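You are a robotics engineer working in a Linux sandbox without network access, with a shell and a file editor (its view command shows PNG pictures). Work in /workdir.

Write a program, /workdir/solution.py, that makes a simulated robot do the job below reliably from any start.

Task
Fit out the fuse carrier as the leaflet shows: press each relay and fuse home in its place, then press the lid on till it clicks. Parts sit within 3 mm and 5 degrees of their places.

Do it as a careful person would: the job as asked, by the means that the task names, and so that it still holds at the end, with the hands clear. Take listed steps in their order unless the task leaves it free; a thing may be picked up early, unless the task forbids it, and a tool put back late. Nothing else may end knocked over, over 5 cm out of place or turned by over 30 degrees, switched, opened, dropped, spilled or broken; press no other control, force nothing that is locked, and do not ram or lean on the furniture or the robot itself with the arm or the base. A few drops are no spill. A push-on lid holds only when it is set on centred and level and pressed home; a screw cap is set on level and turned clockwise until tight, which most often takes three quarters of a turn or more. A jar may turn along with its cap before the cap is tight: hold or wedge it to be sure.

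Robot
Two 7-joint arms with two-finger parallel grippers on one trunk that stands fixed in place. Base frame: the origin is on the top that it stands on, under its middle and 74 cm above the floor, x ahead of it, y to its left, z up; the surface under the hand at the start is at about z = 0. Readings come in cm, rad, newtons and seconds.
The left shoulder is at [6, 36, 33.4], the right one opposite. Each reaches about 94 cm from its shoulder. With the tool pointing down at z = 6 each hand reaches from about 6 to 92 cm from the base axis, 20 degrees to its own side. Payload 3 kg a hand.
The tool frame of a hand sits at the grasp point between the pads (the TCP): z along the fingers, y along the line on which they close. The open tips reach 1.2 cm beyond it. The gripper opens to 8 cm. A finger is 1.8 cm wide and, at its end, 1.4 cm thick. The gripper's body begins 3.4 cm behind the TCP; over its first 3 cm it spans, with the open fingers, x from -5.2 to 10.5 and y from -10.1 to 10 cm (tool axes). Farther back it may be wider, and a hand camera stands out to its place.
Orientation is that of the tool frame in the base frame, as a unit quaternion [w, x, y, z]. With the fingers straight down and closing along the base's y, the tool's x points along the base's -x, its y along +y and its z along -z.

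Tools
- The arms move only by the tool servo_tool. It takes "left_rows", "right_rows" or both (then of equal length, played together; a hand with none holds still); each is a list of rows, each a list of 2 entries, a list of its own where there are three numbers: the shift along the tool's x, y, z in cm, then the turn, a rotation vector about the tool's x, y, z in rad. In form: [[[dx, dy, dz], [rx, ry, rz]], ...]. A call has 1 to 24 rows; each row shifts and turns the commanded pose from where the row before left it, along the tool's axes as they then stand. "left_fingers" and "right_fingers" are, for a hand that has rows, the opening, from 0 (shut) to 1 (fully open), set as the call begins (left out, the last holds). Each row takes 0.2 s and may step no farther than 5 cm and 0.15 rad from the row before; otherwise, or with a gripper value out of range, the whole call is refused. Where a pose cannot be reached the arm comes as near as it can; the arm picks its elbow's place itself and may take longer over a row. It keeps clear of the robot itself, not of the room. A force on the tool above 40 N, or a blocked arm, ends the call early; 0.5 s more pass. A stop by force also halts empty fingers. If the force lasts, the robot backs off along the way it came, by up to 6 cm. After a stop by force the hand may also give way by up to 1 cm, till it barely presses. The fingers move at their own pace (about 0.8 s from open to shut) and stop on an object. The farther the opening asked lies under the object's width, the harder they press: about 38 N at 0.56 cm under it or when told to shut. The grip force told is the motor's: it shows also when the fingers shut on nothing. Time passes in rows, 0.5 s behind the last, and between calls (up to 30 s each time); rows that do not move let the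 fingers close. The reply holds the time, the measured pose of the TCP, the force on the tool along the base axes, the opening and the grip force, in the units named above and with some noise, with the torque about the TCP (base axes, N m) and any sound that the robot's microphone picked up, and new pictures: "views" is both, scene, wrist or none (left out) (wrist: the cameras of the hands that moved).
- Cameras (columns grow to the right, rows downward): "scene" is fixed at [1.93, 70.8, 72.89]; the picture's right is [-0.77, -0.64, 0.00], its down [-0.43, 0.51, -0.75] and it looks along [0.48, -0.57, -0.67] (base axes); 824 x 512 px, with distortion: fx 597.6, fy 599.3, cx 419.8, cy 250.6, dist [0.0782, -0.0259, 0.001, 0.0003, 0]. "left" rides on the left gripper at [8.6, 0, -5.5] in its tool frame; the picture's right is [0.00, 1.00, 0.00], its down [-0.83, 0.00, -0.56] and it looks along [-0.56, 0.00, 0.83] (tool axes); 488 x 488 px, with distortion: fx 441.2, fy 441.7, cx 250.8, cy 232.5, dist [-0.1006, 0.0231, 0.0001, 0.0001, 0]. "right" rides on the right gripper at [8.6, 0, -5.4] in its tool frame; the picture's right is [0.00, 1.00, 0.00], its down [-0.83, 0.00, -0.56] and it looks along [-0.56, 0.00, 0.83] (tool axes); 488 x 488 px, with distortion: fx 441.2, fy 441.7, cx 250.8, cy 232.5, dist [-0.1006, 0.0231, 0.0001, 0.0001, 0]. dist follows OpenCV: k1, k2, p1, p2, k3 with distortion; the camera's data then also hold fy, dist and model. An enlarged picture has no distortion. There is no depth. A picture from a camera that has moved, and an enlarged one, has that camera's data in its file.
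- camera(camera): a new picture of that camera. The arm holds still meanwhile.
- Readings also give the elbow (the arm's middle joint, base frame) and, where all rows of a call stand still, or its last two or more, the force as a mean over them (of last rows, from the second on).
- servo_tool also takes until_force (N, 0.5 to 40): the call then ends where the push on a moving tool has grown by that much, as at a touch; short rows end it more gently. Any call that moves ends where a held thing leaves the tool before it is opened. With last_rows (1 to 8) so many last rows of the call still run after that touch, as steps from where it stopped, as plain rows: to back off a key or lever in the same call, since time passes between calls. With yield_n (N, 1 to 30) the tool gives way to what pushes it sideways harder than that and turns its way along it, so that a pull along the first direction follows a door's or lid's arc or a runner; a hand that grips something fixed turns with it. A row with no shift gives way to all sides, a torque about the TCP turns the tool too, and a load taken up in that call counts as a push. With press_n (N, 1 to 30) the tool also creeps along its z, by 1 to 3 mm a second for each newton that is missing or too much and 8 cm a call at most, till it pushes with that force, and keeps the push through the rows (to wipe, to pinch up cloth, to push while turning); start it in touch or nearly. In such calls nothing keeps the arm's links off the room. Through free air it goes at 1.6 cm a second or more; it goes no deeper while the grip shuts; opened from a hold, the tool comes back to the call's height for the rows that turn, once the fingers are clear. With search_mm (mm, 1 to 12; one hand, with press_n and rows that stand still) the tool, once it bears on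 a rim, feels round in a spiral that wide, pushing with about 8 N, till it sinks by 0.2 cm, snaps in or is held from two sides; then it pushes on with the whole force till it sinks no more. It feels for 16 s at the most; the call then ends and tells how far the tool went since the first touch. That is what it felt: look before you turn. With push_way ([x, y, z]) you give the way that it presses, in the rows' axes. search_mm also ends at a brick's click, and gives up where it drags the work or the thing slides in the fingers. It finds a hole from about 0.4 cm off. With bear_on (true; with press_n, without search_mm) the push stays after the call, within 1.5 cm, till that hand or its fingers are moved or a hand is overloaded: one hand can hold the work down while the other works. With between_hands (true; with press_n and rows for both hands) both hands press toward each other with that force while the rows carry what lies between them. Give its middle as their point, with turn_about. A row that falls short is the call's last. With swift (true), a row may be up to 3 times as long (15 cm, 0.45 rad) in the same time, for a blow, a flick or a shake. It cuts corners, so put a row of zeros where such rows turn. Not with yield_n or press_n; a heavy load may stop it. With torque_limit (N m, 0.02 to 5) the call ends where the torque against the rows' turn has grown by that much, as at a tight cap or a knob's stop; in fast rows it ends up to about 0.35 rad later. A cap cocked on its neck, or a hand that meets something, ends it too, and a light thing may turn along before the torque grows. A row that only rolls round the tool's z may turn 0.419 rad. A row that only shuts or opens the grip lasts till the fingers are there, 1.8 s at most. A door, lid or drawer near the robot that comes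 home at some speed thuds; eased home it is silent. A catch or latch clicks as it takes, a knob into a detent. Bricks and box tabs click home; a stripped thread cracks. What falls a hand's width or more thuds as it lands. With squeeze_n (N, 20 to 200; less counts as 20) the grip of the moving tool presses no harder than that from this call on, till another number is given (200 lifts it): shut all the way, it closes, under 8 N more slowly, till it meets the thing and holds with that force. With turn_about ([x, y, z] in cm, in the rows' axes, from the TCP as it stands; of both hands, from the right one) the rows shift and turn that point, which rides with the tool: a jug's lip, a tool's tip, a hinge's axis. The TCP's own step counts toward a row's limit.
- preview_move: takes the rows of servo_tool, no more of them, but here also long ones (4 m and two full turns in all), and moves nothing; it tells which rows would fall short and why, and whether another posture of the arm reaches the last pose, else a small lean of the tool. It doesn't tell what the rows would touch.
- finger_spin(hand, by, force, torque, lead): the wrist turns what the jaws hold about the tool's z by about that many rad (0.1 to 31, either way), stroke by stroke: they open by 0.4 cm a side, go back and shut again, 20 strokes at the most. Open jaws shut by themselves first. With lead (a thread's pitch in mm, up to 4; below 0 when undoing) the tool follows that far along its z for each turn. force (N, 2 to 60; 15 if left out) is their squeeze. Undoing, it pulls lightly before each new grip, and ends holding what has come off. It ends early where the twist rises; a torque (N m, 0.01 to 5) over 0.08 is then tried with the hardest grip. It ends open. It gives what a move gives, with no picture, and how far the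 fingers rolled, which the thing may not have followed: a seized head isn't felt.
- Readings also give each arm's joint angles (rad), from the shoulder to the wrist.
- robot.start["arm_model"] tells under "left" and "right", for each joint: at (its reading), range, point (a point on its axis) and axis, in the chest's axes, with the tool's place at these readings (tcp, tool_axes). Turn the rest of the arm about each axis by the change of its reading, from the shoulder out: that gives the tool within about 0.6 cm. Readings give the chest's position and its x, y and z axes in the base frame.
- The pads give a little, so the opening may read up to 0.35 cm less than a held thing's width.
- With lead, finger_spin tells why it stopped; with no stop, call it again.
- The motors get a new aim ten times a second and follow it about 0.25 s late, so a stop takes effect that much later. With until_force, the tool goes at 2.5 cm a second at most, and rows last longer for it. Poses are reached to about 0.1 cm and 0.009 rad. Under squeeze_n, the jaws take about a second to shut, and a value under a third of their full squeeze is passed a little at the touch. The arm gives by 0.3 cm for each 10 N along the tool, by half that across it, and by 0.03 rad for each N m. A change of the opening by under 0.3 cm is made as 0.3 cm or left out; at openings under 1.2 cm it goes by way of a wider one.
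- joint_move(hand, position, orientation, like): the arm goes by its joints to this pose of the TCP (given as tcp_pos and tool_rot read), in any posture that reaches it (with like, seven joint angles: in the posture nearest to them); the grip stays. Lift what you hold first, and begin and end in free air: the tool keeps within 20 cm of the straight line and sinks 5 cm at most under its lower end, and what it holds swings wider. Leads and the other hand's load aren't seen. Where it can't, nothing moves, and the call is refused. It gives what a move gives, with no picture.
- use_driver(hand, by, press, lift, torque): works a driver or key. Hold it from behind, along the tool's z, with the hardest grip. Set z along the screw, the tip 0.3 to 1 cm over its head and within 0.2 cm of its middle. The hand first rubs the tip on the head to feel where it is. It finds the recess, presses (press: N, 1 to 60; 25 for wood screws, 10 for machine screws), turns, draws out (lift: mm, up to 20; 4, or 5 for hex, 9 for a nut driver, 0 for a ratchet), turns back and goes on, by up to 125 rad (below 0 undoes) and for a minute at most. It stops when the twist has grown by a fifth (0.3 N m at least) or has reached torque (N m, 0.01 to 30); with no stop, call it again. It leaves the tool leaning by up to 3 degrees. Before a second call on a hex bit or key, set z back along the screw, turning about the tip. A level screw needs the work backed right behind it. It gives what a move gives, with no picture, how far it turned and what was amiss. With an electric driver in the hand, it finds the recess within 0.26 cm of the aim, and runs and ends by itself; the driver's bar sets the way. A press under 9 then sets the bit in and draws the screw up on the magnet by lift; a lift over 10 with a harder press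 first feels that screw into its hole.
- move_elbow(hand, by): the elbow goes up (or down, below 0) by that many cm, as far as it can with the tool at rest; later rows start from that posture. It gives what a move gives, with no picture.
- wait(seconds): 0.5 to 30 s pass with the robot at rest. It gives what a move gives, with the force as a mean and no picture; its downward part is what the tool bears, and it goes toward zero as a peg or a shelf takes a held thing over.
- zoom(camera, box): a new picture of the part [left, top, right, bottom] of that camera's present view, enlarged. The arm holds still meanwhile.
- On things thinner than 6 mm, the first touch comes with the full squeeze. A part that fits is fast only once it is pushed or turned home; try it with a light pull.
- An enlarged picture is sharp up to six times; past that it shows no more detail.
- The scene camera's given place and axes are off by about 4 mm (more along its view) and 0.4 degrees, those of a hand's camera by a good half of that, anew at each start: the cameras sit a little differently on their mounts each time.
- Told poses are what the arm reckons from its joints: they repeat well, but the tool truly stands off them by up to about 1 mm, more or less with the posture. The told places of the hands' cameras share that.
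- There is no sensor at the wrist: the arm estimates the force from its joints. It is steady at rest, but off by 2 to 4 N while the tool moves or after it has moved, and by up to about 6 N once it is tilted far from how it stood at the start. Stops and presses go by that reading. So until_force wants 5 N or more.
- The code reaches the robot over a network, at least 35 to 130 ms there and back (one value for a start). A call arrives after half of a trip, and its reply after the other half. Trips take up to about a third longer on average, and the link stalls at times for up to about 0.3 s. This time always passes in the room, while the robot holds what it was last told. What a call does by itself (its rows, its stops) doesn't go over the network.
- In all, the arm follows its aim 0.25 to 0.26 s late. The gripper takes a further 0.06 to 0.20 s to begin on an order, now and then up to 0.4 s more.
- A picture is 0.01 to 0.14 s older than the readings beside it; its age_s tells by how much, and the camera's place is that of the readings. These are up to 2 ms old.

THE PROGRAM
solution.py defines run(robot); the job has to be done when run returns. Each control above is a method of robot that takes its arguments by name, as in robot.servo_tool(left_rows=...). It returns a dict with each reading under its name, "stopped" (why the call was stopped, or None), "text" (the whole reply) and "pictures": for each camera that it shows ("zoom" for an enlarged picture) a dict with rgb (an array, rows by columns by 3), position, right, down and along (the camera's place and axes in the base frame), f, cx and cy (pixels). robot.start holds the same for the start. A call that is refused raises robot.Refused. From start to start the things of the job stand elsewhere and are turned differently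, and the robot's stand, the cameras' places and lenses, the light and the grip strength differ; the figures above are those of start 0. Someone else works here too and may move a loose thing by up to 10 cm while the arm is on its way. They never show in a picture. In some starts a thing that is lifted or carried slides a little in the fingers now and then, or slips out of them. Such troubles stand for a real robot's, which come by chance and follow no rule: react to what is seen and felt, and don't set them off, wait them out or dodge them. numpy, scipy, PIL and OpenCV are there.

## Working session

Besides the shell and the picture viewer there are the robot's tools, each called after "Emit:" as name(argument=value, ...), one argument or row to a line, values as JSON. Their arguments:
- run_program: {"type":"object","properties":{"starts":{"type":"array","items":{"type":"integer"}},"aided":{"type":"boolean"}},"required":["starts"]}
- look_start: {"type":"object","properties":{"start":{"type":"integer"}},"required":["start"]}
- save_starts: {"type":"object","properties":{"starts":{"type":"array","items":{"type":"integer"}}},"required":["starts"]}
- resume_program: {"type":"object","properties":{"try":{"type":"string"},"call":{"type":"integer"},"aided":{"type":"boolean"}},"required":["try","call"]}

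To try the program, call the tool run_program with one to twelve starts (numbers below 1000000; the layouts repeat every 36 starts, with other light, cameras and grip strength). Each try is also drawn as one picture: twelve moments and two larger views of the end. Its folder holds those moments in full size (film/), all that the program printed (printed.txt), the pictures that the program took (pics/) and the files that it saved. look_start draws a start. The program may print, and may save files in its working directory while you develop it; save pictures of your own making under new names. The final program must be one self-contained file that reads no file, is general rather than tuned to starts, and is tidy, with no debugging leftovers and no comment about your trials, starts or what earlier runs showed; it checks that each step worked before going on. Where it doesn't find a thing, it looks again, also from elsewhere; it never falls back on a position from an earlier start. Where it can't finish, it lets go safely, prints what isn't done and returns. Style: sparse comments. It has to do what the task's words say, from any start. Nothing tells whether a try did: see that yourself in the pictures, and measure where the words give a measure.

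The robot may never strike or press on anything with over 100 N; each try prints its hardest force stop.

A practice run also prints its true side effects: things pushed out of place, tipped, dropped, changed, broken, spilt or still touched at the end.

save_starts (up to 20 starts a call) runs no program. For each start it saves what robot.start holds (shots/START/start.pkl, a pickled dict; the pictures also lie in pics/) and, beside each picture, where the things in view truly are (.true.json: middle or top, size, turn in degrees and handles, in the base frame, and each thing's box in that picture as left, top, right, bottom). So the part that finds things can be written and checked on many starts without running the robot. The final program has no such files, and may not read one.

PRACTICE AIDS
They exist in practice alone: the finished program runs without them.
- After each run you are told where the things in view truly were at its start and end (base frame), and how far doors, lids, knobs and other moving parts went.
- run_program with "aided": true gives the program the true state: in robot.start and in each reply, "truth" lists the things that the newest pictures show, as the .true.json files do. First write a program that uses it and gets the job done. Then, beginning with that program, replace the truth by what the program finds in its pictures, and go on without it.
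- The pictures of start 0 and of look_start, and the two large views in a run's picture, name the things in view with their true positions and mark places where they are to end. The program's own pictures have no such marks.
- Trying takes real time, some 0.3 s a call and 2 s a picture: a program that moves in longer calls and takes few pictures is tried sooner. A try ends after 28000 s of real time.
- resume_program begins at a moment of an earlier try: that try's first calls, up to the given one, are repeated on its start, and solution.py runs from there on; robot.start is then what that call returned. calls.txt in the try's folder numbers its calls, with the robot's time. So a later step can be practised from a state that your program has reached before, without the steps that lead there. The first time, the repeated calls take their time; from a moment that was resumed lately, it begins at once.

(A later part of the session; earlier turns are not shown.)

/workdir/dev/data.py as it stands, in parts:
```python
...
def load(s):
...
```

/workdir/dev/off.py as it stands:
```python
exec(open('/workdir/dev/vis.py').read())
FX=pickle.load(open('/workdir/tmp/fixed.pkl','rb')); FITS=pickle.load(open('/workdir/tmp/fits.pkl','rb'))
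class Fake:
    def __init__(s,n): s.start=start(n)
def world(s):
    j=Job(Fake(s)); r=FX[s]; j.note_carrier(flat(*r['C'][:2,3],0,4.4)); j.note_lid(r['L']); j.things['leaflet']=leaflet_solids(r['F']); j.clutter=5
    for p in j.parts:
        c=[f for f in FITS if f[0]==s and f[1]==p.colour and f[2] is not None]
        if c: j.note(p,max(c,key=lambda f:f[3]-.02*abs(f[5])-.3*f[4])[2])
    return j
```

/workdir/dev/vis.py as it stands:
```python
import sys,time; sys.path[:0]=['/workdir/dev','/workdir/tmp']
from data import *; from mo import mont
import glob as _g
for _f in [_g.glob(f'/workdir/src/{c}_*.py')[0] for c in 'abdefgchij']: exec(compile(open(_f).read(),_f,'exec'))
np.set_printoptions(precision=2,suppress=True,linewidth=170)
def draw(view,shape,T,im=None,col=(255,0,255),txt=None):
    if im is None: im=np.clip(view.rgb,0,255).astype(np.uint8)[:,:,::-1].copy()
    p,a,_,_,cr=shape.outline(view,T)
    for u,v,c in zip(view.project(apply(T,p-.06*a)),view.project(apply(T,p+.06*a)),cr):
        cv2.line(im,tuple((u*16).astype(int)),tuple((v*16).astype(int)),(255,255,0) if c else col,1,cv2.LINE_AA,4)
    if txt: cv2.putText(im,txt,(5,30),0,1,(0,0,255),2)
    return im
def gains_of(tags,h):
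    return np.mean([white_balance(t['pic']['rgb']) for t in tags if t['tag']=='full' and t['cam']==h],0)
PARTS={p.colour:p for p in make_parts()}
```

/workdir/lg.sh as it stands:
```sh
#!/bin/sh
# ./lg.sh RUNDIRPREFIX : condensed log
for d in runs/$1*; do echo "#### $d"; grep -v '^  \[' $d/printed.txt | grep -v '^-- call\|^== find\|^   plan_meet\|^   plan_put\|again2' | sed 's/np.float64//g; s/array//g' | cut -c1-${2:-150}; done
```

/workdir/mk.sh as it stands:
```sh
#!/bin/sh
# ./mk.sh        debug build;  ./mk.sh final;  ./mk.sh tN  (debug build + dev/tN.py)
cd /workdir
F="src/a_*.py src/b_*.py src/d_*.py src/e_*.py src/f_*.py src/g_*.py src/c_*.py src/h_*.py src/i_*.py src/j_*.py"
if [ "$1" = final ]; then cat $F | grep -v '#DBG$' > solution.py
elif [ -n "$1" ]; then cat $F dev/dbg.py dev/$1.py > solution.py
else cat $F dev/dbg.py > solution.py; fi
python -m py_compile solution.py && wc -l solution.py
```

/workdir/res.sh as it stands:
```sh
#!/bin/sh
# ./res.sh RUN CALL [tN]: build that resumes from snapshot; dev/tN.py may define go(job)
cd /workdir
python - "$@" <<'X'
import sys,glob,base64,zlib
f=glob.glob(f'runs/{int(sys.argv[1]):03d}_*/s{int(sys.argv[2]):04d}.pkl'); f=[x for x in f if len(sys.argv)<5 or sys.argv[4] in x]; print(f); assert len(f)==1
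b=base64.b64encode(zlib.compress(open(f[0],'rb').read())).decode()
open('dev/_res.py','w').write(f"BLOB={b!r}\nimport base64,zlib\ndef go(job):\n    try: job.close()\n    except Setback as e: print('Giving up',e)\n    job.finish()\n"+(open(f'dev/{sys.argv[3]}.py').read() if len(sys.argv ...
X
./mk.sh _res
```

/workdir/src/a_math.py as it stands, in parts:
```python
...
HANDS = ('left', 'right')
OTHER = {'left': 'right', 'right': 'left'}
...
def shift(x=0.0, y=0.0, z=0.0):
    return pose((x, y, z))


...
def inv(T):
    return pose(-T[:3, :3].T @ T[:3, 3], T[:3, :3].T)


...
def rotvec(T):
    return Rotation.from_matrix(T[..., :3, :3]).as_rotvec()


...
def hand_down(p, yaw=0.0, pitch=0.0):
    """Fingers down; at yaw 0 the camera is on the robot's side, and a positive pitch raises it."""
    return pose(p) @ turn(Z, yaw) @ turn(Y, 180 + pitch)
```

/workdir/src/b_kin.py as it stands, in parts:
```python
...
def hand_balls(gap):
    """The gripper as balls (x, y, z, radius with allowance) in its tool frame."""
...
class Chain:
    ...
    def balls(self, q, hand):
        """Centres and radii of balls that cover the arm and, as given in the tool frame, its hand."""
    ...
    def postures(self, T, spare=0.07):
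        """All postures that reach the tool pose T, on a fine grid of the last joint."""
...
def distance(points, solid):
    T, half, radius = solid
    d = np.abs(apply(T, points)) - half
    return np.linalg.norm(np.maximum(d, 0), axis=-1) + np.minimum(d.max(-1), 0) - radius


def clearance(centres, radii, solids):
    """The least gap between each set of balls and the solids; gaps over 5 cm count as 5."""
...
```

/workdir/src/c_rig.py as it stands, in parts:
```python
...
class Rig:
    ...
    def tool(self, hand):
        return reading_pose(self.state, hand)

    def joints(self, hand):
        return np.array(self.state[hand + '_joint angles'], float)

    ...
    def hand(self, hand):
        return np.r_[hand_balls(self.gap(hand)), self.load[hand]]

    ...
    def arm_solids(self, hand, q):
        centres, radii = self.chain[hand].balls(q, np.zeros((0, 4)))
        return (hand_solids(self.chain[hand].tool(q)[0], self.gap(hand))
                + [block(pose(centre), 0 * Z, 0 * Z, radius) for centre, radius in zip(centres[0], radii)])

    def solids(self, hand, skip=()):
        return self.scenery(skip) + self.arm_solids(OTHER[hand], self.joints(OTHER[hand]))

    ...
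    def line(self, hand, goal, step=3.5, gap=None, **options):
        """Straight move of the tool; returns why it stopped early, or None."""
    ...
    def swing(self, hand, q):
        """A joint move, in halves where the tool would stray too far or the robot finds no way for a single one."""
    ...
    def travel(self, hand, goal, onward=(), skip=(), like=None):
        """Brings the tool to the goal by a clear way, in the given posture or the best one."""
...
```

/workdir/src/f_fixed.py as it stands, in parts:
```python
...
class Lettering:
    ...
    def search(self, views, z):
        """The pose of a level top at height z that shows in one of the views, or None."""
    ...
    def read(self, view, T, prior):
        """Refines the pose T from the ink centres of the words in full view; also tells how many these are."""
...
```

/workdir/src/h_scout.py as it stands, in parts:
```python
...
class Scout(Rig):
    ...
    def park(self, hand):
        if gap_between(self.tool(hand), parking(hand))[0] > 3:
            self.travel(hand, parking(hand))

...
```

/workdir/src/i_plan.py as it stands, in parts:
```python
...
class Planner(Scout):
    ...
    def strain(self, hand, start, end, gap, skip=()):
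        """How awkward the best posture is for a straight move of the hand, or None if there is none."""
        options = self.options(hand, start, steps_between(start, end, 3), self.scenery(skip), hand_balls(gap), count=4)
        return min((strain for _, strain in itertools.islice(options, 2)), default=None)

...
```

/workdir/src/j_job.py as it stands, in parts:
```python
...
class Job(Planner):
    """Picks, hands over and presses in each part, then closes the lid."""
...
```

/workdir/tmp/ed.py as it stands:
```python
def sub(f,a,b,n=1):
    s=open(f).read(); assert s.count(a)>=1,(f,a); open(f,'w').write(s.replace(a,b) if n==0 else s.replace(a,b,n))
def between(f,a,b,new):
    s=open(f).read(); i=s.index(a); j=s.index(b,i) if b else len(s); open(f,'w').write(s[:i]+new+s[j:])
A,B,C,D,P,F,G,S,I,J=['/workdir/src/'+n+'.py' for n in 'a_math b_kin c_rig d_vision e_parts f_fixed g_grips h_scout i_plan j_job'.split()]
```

```bash
cd /workdir && cat > tmp/r1.py <<'E'
exec(open('/workdir/dev/off.py').read())
import re
j=world(0); ch=j.chain['left']
names=['TABLE','WALL','foot','bracket','pole']+[f'{h}{n}' for h in 'LR' for n in ('col','ring','plate','box','shoulder')]
seenq=set()
for l in open('runs/021_start0/printed.txt'):
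    if 'REFUSED' in l:
        q=np.array([float(x) for x in re.search(r'\[(.*)\]',l).group(1).split()])
        k=tuple(q.round(0))
        if k in seenq: continue
        seenq.add(k)
        c,r=ch.balls(q,hand_balls(0)); out=[]
        for n,s in zip(names,j.fixtures):
            d=distance(c[0],s)-r; out.append((round(d.min(),1),n,int(d.argmin()),c[0][d.argmin()]))
        print(q,ch.tool(q)[0,:3,3],*sorted(out,key=lambda o:o[0])[:2])
E
python tmp/r1.py | sed 's/np.float64//g; s/array//g'
```

```text
[-0.33 -0.29  0.4   2.44 -0.46  0.98 -0.46] [51.48 39.16 32.02] ((5.0), 'Lshoulder', 0, ([-0.21, 33.88, 55.43])) ((7.3), 'WALL', 89, ([58.56, 42.13, 38.87]))
[-0.75 -0.08  0.43  2.64 -1.28  0.38  0.18] [49.71 50.56 18.94] ((5.0), 'Lshoulder', 0, ([ 4.67, 34.76, 56.32])) ((11.2), 'WALL', 89, ([54.66, 53.53, 27.45]))
[ 0.25  0.19  0.1   2.57  1.    1.78 -2.82] [24.58  9.28 22.23] ((5.0), 'Lshoulder', 0, ([10.22, 34.94, 55.98])) ((11.4), 'TABLE', 121, ([28.71, 12.62, 13.47]))
[-0.12  0.23  0.54  2.51  1.42  1.5  -2.7 ] [33.87  0.93 23.21] ((5.0), 'Lshoulder', 0, ([11.22, 36.64, 55.78])) ((11.8), 'Lcol', 0, ([11.22, 36.64, 55.78]))
[ 1.27  0.27  0.15  2.06 -0.16  0.93 -0.58] [ 16.02 -19.45  19.81] ((1.1), 'Rshoulder', 128, ([ 14.83, -21.5 ,  36.64])) ((5.0), 'Lshoulder', 0, ([ 7.83, 30.15, 55.56]))
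[ 0.76  0.34  0.68  2.05 -0.36  0.97 -0.44] [ 16.38 -19.35  19.81] ((1.3), 'Rshoulder', 128, ([ 15.25, -21.43,  36.65])) ((5.0), 'Lshoulder', 0, ([11.57, 30.73, 55.07]))
[ 1.76  0.28 -0.36  2.06  0.01  0.92 -0.7 ] [ 16.07 -19.62  20.12] ((1.1), 'Rshoulder', 128, ([ 14.85, -21.55,  36.97])) ((2.8), 'pole', 6, ([ 4.77, -2.88, 51.9 ]))
[ 0.34  0.62  1.19  2.01 -0.74  1.13 -0.2 ] [ 16.12 -19.73  20.19] ((1.0), 'Rshoulder', 128, ([ 14.81, -21.64,  37.03])) ((4.9), 'Rcol', 127, ([ 15.12, -21.19,  33.07]))
[ 0.2   1.14  1.52  1.96 -1.18  1.51  0.02] [ 16.59 -19.47  19.79] ((1.3), 'Rshoulder', 128, ([ 15.43, -21.58,  36.62])) ((5.0), 'Lshoulder', 0, ([26.49, 31.86, 42.99]))
[ 1.01  0.29  0.43  2.05 -0.17  0.97 -0.04] [ 14.64 -19.27  20.02] ((0.9), 'Rshoulder', 128, ([ 14.61, -21.59,  36.86])) ((4.8), 'Rcol', 127, ([ 14.62, -21.04,  32.9 ]))
[ 1.51  0.27 -0.09  2.06  0.    0.96 -0.16] [ 14.51 -18.91  19.48] ((0.9), 'Rshoulder', 128, ([ 14.48, -21.44,  36.3 ])) ((3.7), 'pole', 6, ([ 5.75, -2.74, 52.11]))
[ 2.03  0.33 -0.64  2.05  0.2   0.97 -0.3 ] [ 14.84 -19.24  19.83] ((1.0), 'Rshoulder', 128, ([ 14.72, -21.58,  36.67])) ((1.4), 'pole', 6, ([ 2.99, -4.04, 51.88]))
[ 0.57  0.48  0.86  2.04 -0.51  1.04 -0.08] [ 17.64 -17.74  16.57] ((1.9), 'Rshoulder', 129, ([ 16.69, -21.88,  37.13])) ((5.0), 'Lshoulder', 0, ([14.95, 30.28, 53.79]))
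[ 0.66  0.38  0.79  2.05 -0.5   0.94 -0.88] [ 16.99 -20.28  19.73] ((1.1), 'Rshoulder', 128, ([ 14.94, -21.55,  36.56])) ((5.0), 'Lshoulder', 0, ([12.75, 30.78, 54.75]))
[ 0.49  0.41  0.95  2.01 -0.55  1.02 -0.33] [ 19.21 -20.36  22.13] ((2.6), 'Rshoulder', 127, ([ 17.65, -21.37,  34.99])) ((5.0), 'Lshoulder', 0, ([14.1 , 31.7 , 54.48]))
[ 0.27  0.76  1.29  2.   -0.94  1.19 -0.62] [ 17.32 -20.35  19.74] ((1.2), 'Rshoulder', 128, ([ 15.3 , -21.59,  36.57])) ((5.0), 'Lshoulder', 0, ([21.28, 31.78, 50.06]))
[ 0.53  0.44  0.93  2.04 -0.59  0.98 -0.82] [ 17.4  -20.2   19.77] ((1.3), 'Rshoulder', 128, ([ 15.34, -21.52,  36.59])) ((5.0), 'Lshoulder', 0, ([14.46, 31.06, 54.2 ]))
[ 2.08  0.35 -0.7   2.07  0.12  0.86 -1.3 ] [ 17.01 -20.26  19.68] ((1.0), 'pole', 6, ([ 2.79, -3.73, 50.7 ])) ((1.1), 'Rshoulder', 128, ([ 14.96, -21.57,  36.51]))
[ 0.5   0.41  0.95  2.08 -0.56  1.13 -0.87] [ 17.97 -15.56  18.99] ((2.5), 'Rshoulder', 129, ([ 14.99, -20.64,  39.14])) ((5.0), 'Lshoulder', 0, ([14.06, 31.61, 54.48]))
[ 0.21  1.1   1.5   1.97 -1.22  1.45 -0.5 ] [ 16.72 -20.62  19.91] ((0.9), 'Rshoulder', 128, ([ 14.76, -21.72,  36.76])) ((4.7), 'Rcol', 127, ([ 15.22, -21.46,  32.8 ]))
[ 0.66  0.51  0.75  2.   -0.41  1.19 -0.2 ] [ 17.85 -14.69  14.46] ((1.6), 'Rshoulder', 130, ([ 18.32, -23.62,  36.73])) ((5.0), 'Lshoulder', 0, ([14.88, 29.13, 53.46]))
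[ 0.65  0.69  0.84  1.96 -0.53  1.23  0.22] [ 13.82 -14.88  10.18] ((-2.2), 'Rshoulder', 130, ([ 14.67, -25.09,  31.88])) ((1.3), 'Rcol', 130, ([ 14.67, -25.09,  31.88]))
[ 0.2   1.31  1.61  1.95 -1.24  1.62  0.58] [ 15.09 -19.3   20.15] ((1.3), 'Rshoulder', 128, ([ 15.13, -21.54,  37.  ])) ((5.0), 'Lshoulder', 0, ([27.79, 31.6 , 39.32]))
[ 1.18 -0.34 -0.45  2.75 -1.24  0.44 -1.4 ] [37.49  5.87 24.55] ((5.0), 'Lshoulder', 0, ([ 3.09, 43.1 , 55.07])) ((10.8), 'Lcol', 8, ([19.04, 22.51, 43.74]))
[ 1.32 -0.06 -0.68  2.79 -1.86  0.01 -0.77] [28.74  7.83 13.36] ((4.1), 'Lshoulder', 8, ([23.04, 26.17, 37.65])) ((8.6), 'Lcol', 8, ([23.04, 26.17, 37.65]))
[ 0.03 -0.49 -0.03  2.72  1.19  0.77 -2.37] [48.55 28.34 33.02] ((5.0), 'Lshoulder', 0, ([-4.81, 36.33, 53.68])) ((10.5), 'WALL', 102, ([55.42, 33.91, 38.28]))
```

```bash
cd /workdir && grep "PV" runs/021_start0/printed.txt | sort | uniq -c | cut -c1-420; ./lg.sh 021 130 | grep -v "^   #.*examine\|REFUSED\|could not travel" | sed -n '/seated blue/,$p' | head -70
cat > dev/t22.py <<'E'
def run(robot):
    j=Job(robot); rng=np.random.default_rng(0); out=[]
    for h in HANDS: j.line(h, shift(z=max(40 - j.tool(h)[2, 3], 0.1)) @ j.tool(h), gap=4.4)
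    def probe(h,n,lo,hi,tag):
        for _ in range(n):
            for _ in range(200):
                T=hand_down(rng.uniform(lo,hi),rng.uniform(0,360),rng.uniform(-20,30))
                ch=j.chain[h]; q=ch.postures(T)
                if not len(q): continue
                g=clearance(*ch.balls(q,j.hand(h)),j.solids(h)[2:]).max()
                if -1.5<g<4.9: break
            D=inv(j.tool(h))@T
            t=robot.preview_move(**{h+'_rows':[[D[:3,3].tolist(),rotvec(D).tolist()]]})['text']
            out.append(dict(tag=tag,h=h,T=T,text=t,q=j.joints(h),qo=j.joints(OTHER[h])))
    j.park('right'); j.travel('left',hand_down((32,0,36),-60))
    probe('left',120,(6,-40,2),(26,-10,24),'other0')
    j.swing('right',np.array([-1.5,-0.3,0.6,2.3,0.1,1.2,0.0])); j.swing('right',np.array([-2.1,-0.05,1.25,2.3,0,1.0,0.0])); print(j.joints('right'),j.tool('right'))
    probe('left',120,(6,-40,2),(26,-10,24),'other1')
    probe('left',120,(-2,-14,2),(18,16,20),'post')
    probe('left',100,(2,14,2),(24,50,20),'own')
    pickle.dump(out,open('probe.pkl','wb'))
    print(*sorted({''.join(c for c in o['text'] if not c.isdigit())[:330] for o in out})[:14],sep='\n')
E
./mk.sh t22
```

```text
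      1    PV left hand would fall short: row 5 (row 5: the arm would meet the robot's body; short by 0.7 cm and 0.0 rad; no clear posture reaches the last pose from here; it does with the tool turned by [-0.244, -0.017, 0.07] rad about the base axes)
   #61 seated blue r0.86 [27.19  2.96  4.92] tilt 0 | err [-0.01 -0.04  0.02] tilt 0
== pick_up red 50 A fuse
   plan_pick 0.3s ('left', (3.0), ([ 15.28, -21.72,   1.6 ]), 15, (4.5))
   #64 again red r1.12 [ 15.35 -21.68   0.45] tilt 89 | err [-0.05 -0.08  0.05] tilt 87
   plan_pick 0.3s ('left', (3.0), ([ 14.96, -21.7 ,   1.62]), 16, (4.5))
   PV left hand would fall short: row 5 (row 5: the arm would meet the robot's body; short by 0.7 cm and 0.0 rad; no clear posture
Trying again: the left arm cannot get there
== pick_up red 50 A fuse
   plan_pick 0.7s ('right', (5.4), ([ 15.24, -21.68,   1.61]), 15, (4.5))
   #67 again red r1.01 [ 15.48 -21.63   0.34] tilt 89 | err [ 0.08 -0.03 -0.06] tilt 87
   plan_pick 0.7s ('right', (5.2), ([ 15.76, -21.62,   1.5 ]), 10, (4.5))
   #68 held red r0.98 [ 16.9  -21.58   7.42] tilt 88 | err [ 0.1   0.02 -0.08] tilt 87 | slid [0.08 0.01 0.04] [ 0.03 -1.75 -0.03]
== hand_over red 50 A fuse
Trying again: the red 50 A fuse has slipped out
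== pick_up red 50 A fuse
   plan_pick 0.2s ('right', (10.2), ([43.04, -1.58,  1.7 ]), 30, (4.5))
   plan_drag 2.5s [-1.94 -7.24  0.  ]
== drag red 50 A fuse
   #78 again red r0.84 [42.96 -1.41  0.41] tilt 90 | err [ 0.06 -0.01  0.01] tilt 87
== pick_up red 50 A fuse
   plan_pick 0.4s ('right', (4.9), ([40.46, -8.56,  1.4 ]), 0, (4.5))
   #81 again red r1.10 [41.13 -8.62  0.34] tilt 86 | err [ 0.03 -0.02 -0.06] tilt 87
   plan_pick 0.6s ('right', (5.0), ([41.14, -8.62,  1.6 ]), 21, (4.5))
   #82 again red r1.00 [41.14 -8.62  0.31] tilt 88 | err [ 0.04 -0.02 -0.09] tilt 87
   plan_pick 0.6s ('right', (4.2), ([41.25, -8.65,  1.58]), 21, (4.5))
   #83 held red r0.72 [43.74 -9.29  7.27] tilt 88 | err [ 0.14 -0.09 -0.03] tilt 87 | slid [ 0.06  0.03 -0.  ] [ 0.21 -1.37  0.23]
== hand_over red 50 A fuse
   #84 held red r0.54 [32.88  0.09 22.51] tilt 15 | err [ 0.08 -0.01 -0.09] tilt 14 | slid [0.01 0.01 0.06] [ 0.01  0.33 -0.15]
   #85 offer red r1.01 [32.87  0.09 22.47] tilt 15 | err [ 0.07 -0.01 -0.13] tilt 14
   #86 held red r0.87 [32.78  0.08 22.47] tilt 15 | err [-0.02 -0.12 -0.13] tilt 15 | slid [-0.03  0.04  0.02] [-0.81 -0.09  0.15]
== insert red 50 A fuse
   #87 held red r0.85 [27.22  7.61  9.73] tilt 0 | err [ 0.02  0.01 -0.07] tilt 1 | slid [0.01 0.09 0.03] [-0.16  0.07 -0.17]
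   carrier left 2 [29.98  2.95  4.42] [ 0.02  0.13 -0.01]
   #89 seated red r1.02 [27.18  7.55  4.94] tilt 1 | err [-0.02 -0.05  0.04] tilt 1
== pick_up orange 40 A fuse
   plan_pick 0.1s ('left', (6.7), ([40.86,  9.1 ,  1.75]), 0, (4.5))
   #92 again orange r1.00 [40.35  9.47  0.41] tilt 89 | err [-0.05 -0.03  0.01] tilt 87
   plan_pick 0.1s ('left', (6.7), ([40.81,  9.1 ,  1.74]), 0, (4.5))
   #93 held orange r0.74 [40.2   9.38  7.36] tilt 88 | err [ 0.   -0.02  0.06] tilt 87 | slid [ 0.07 -0.07  0.01] [-0.68 -1.73 -0.
== put_down orange 40 A fuse
== pick_up orange 40 A fuse
   plan_pick 0.4s ('left', (2.7), ([42.66, 51.3 ,  1.61]), 15, (4.5))
   #96 again orange r0.97 [42.38 50.99  0.4 ] tilt 89 | err [ 0.08 -0.11  0.  ] tilt 87
   plan_pick 0.4s ('left', (2.7), ([42.71, 51.19,  1.58]), 15, (4.5))
   #97 held orange r0.71 [42.36 50.97  7.2 ] tilt 89 | err [ 0.06 -0.13 -0.  ] tilt 87 | slid [ 0.07 -0.03  0.02] [-0.15 -1.11 -0.
== hand_over orange 40 A fuse
   #98 held orange r0.46 [32.97 -0.12 22.14] tilt 12 | err [-0.03 -0.12  0.14] tilt 14 | slid [ 0.14  0.02 -0.27] [ 0.16 -2.94  0.
== put_down orange 40 A fuse
== pick_up orange 40 A fuse
   plan_pick 0.4s ('left', (2.3), ([43.89, 44.3 ,  1.62]), 15, (4.5))
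   #101 again orange r0.97 [43.91 44.66  0.45] tilt 89 | err [ 0.11 -0.04  0.05] tilt 87
   plan_pick 0.4s ('left', (2.3), ([43.9 , 44.26,  1.61]), 15, (4.5))
   #102 held orange r0.79 [43.86 46.61  7.22] tilt 88 | err [ 0.06 -0.09  0.02] tilt 87 | slid [ 0.07 -0.05 -0.  ] [-0.44 -1.47 -0
== hand_over orange 40 A fuse
   #103 held orange r0.46 [26.89 -0.13 19.48] tilt 15 | err [-0.01 -0.13  0.08] tilt 14 | slid [ 0.02 -0.01  0.04] [-0.05  0.11 -0
   #104 offer orange r1.09 [26.89  0.1  19.37] tilt 15 | err [-0.01  0.1  -0.03] tilt 14
   #105 held orange r0.74 [26.91  0.15 19.35] tilt 16 | err [ 0.01  0.15 -0.05] tilt 14 | slid [-0.03 -0.02 -0.04] [-1.37  0.   -0
== insert orange 40 A fuse
   #106 held orange r0.91 [27.24 -1.72  9.69] tilt 1 | err [ 0.04 -0.12 -0.01] tilt 2 | slid [ 0.03 -0.09  0.03] [-0.3  -0.62  0.0
   carrier right 3 [30.04  2.94  4.4 ] [ 0.07  0.09 -0.27]
   #108 seated orange r1.10 [27.22 -1.65  4.88] tilt 0 | err [ 0.02 -0.05 -0.02] tilt 0
== take_lid
   lid 6 [ 39.56 -28.35   4.31] [ 0.1   0.33 15.92]
   carrier left 4 [29.95  2.93  4.48] [ 0.02  0.   -0.2 ]
   still yellow FUEL relay [9.24] [12.23]
   still green FAN relay [6.03] [11.48]
   still grey HORN relay [2.59] [12.42]
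   #111 seated grey r0.38 [32.37 -1.64  5.21] tilt 0 | err [-0.03 -0.04  0.01] tilt 0
   still blue 60 A fuse [2.8] [4.41]
   still red 50 A fuse [3.61] [4.33]
2044 solution.py
```

Emit:
run_program(
  starts=[0],
  aided=true,
)

```text
start 0: the program ran to its end; ended at 70 s after 467 calls; force stops 0; side effects: none; picture: runs/022_start0/film.png
truly, at the start (base frame, cm): green fan relay middle [34.0, 41.1, 1.4], turned -33.0 degrees; yellow fuel relay middle [38.8, -5.7, 1.5], turned 0.0 degrees; grey horn relay middle [36.6, 31.5, 1.4], turned 9.0 degrees; blue maxi fuse middle [35.3, 14.1, 0.8], turned 153.0 degrees; orange maxi fuse middle [40.4, 9.5, 0.4], turned 52.0 degrees; fuse carrier lid middle [39.6, -28.3, 3.1], turned 106.0 degrees; leaflet middle [55.0, 13.4, 13.3], turned -90.0 degrees
truly, at the end (base frame, cm): green fan relay middle [34.0, 41.1, 1.4], turned -33.0 degrees; yellow fuel relay middle [38.8, -5.7, 1.5], turned 0.0 degrees; grey horn relay middle [36.6, 31.5, 1.4], turned 9.0 degrees; blue maxi fuse middle [35.3, 14.1, 0.8], turned 153.0 degrees; orange maxi fuse middle [40.4, 9.5, 0.4], turned 52.0 degrees; fuse carrier lid middle [39.6, -28.3, 3.1], turned 106.0 degrees; leaflet middle [55.0, 13.4, 13.3], turned -90.0 degrees; drive gear middle [25.0, -101.0, 3.7], turned -77.0 degrees; pump cover middle [35.5, -109.5, 2.3], turned -90.0 degrees
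e shoulder); short by . cm and . rad; no clear posture reaches the last pose from here; it does with the tool turned by [-., -., .] rad about the base axes)
left hand would fall short: row  (row : joint  at its end ( is at the shoulder); short by . cm and . rad; no clear posture reaches the last pose from here; it does with the tool turned by [-., ., -.] rad about the base axes)
left hand would fall short: row  (row : joint  at its end ( is at the shoulder); short by . cm and . rad; no clear posture reaches the last pose from here; it does with the tool turned by [., -., -.] rad about the base axes)
left hand would fall short: row  (row : joint  at its end ( is at the shoulder); short by . cm and . rad; no clear posture reaches the last pose from here; it does with the tool turned by [., -., .] rad about the base axes)
left hand would fall short: row  (row : joint  at its end ( is at the shoulder); short by . cm and . rad; no clear posture reaches the last pose from here; it does with the tool turned by [., ., -.] rad about the base axes)
left hand would fall short: row  (row : joint  at its end ( is at the shoulder); short by . cm and . rad; no clear posture reaches the last pose from here; it does with the tool turned by [., ., .] rad about the base axes)
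left hand would fall short: row  (row : joint ,  at its end ( is at the shoulder); short by . cm and . rad; another posture of the arm reaches the last pose)
left hand would fall short: row  (row : joint ,  at its end ( is at the shoulder); short by . cm and . rad; no clear posture reaches the last pose from here)
left hand would fall short: row  (row : joint ,  at its end ( is at the shoulder); short by . cm and . rad; no clear posture reaches the last pose from here; it does with the tool turned by [-., ., -.] rad about the base axes)
left hand would fall short: row  (row : joint ,  at its end ( is at the shoulder); short by . cm and . rad; no clear posture reaches the last pose from here; it does with the tool turned by [-., ., .] rad about the base axes)
left hand would fall short: row  (row : joint ,  at its end ( is at the shoulder); short by . cm and . rad; no clear posture reaches the last pose from here; it does with the tool turned by [., -., -.] rad about the base axes)
left hand would fall short: row  (row : joint ,  at its end ( is at the shoulder); short by . cm and . rad; no clear posture reaches the last pose from here; it does with the tool turned by [., -., .] rad about the base axes)
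```

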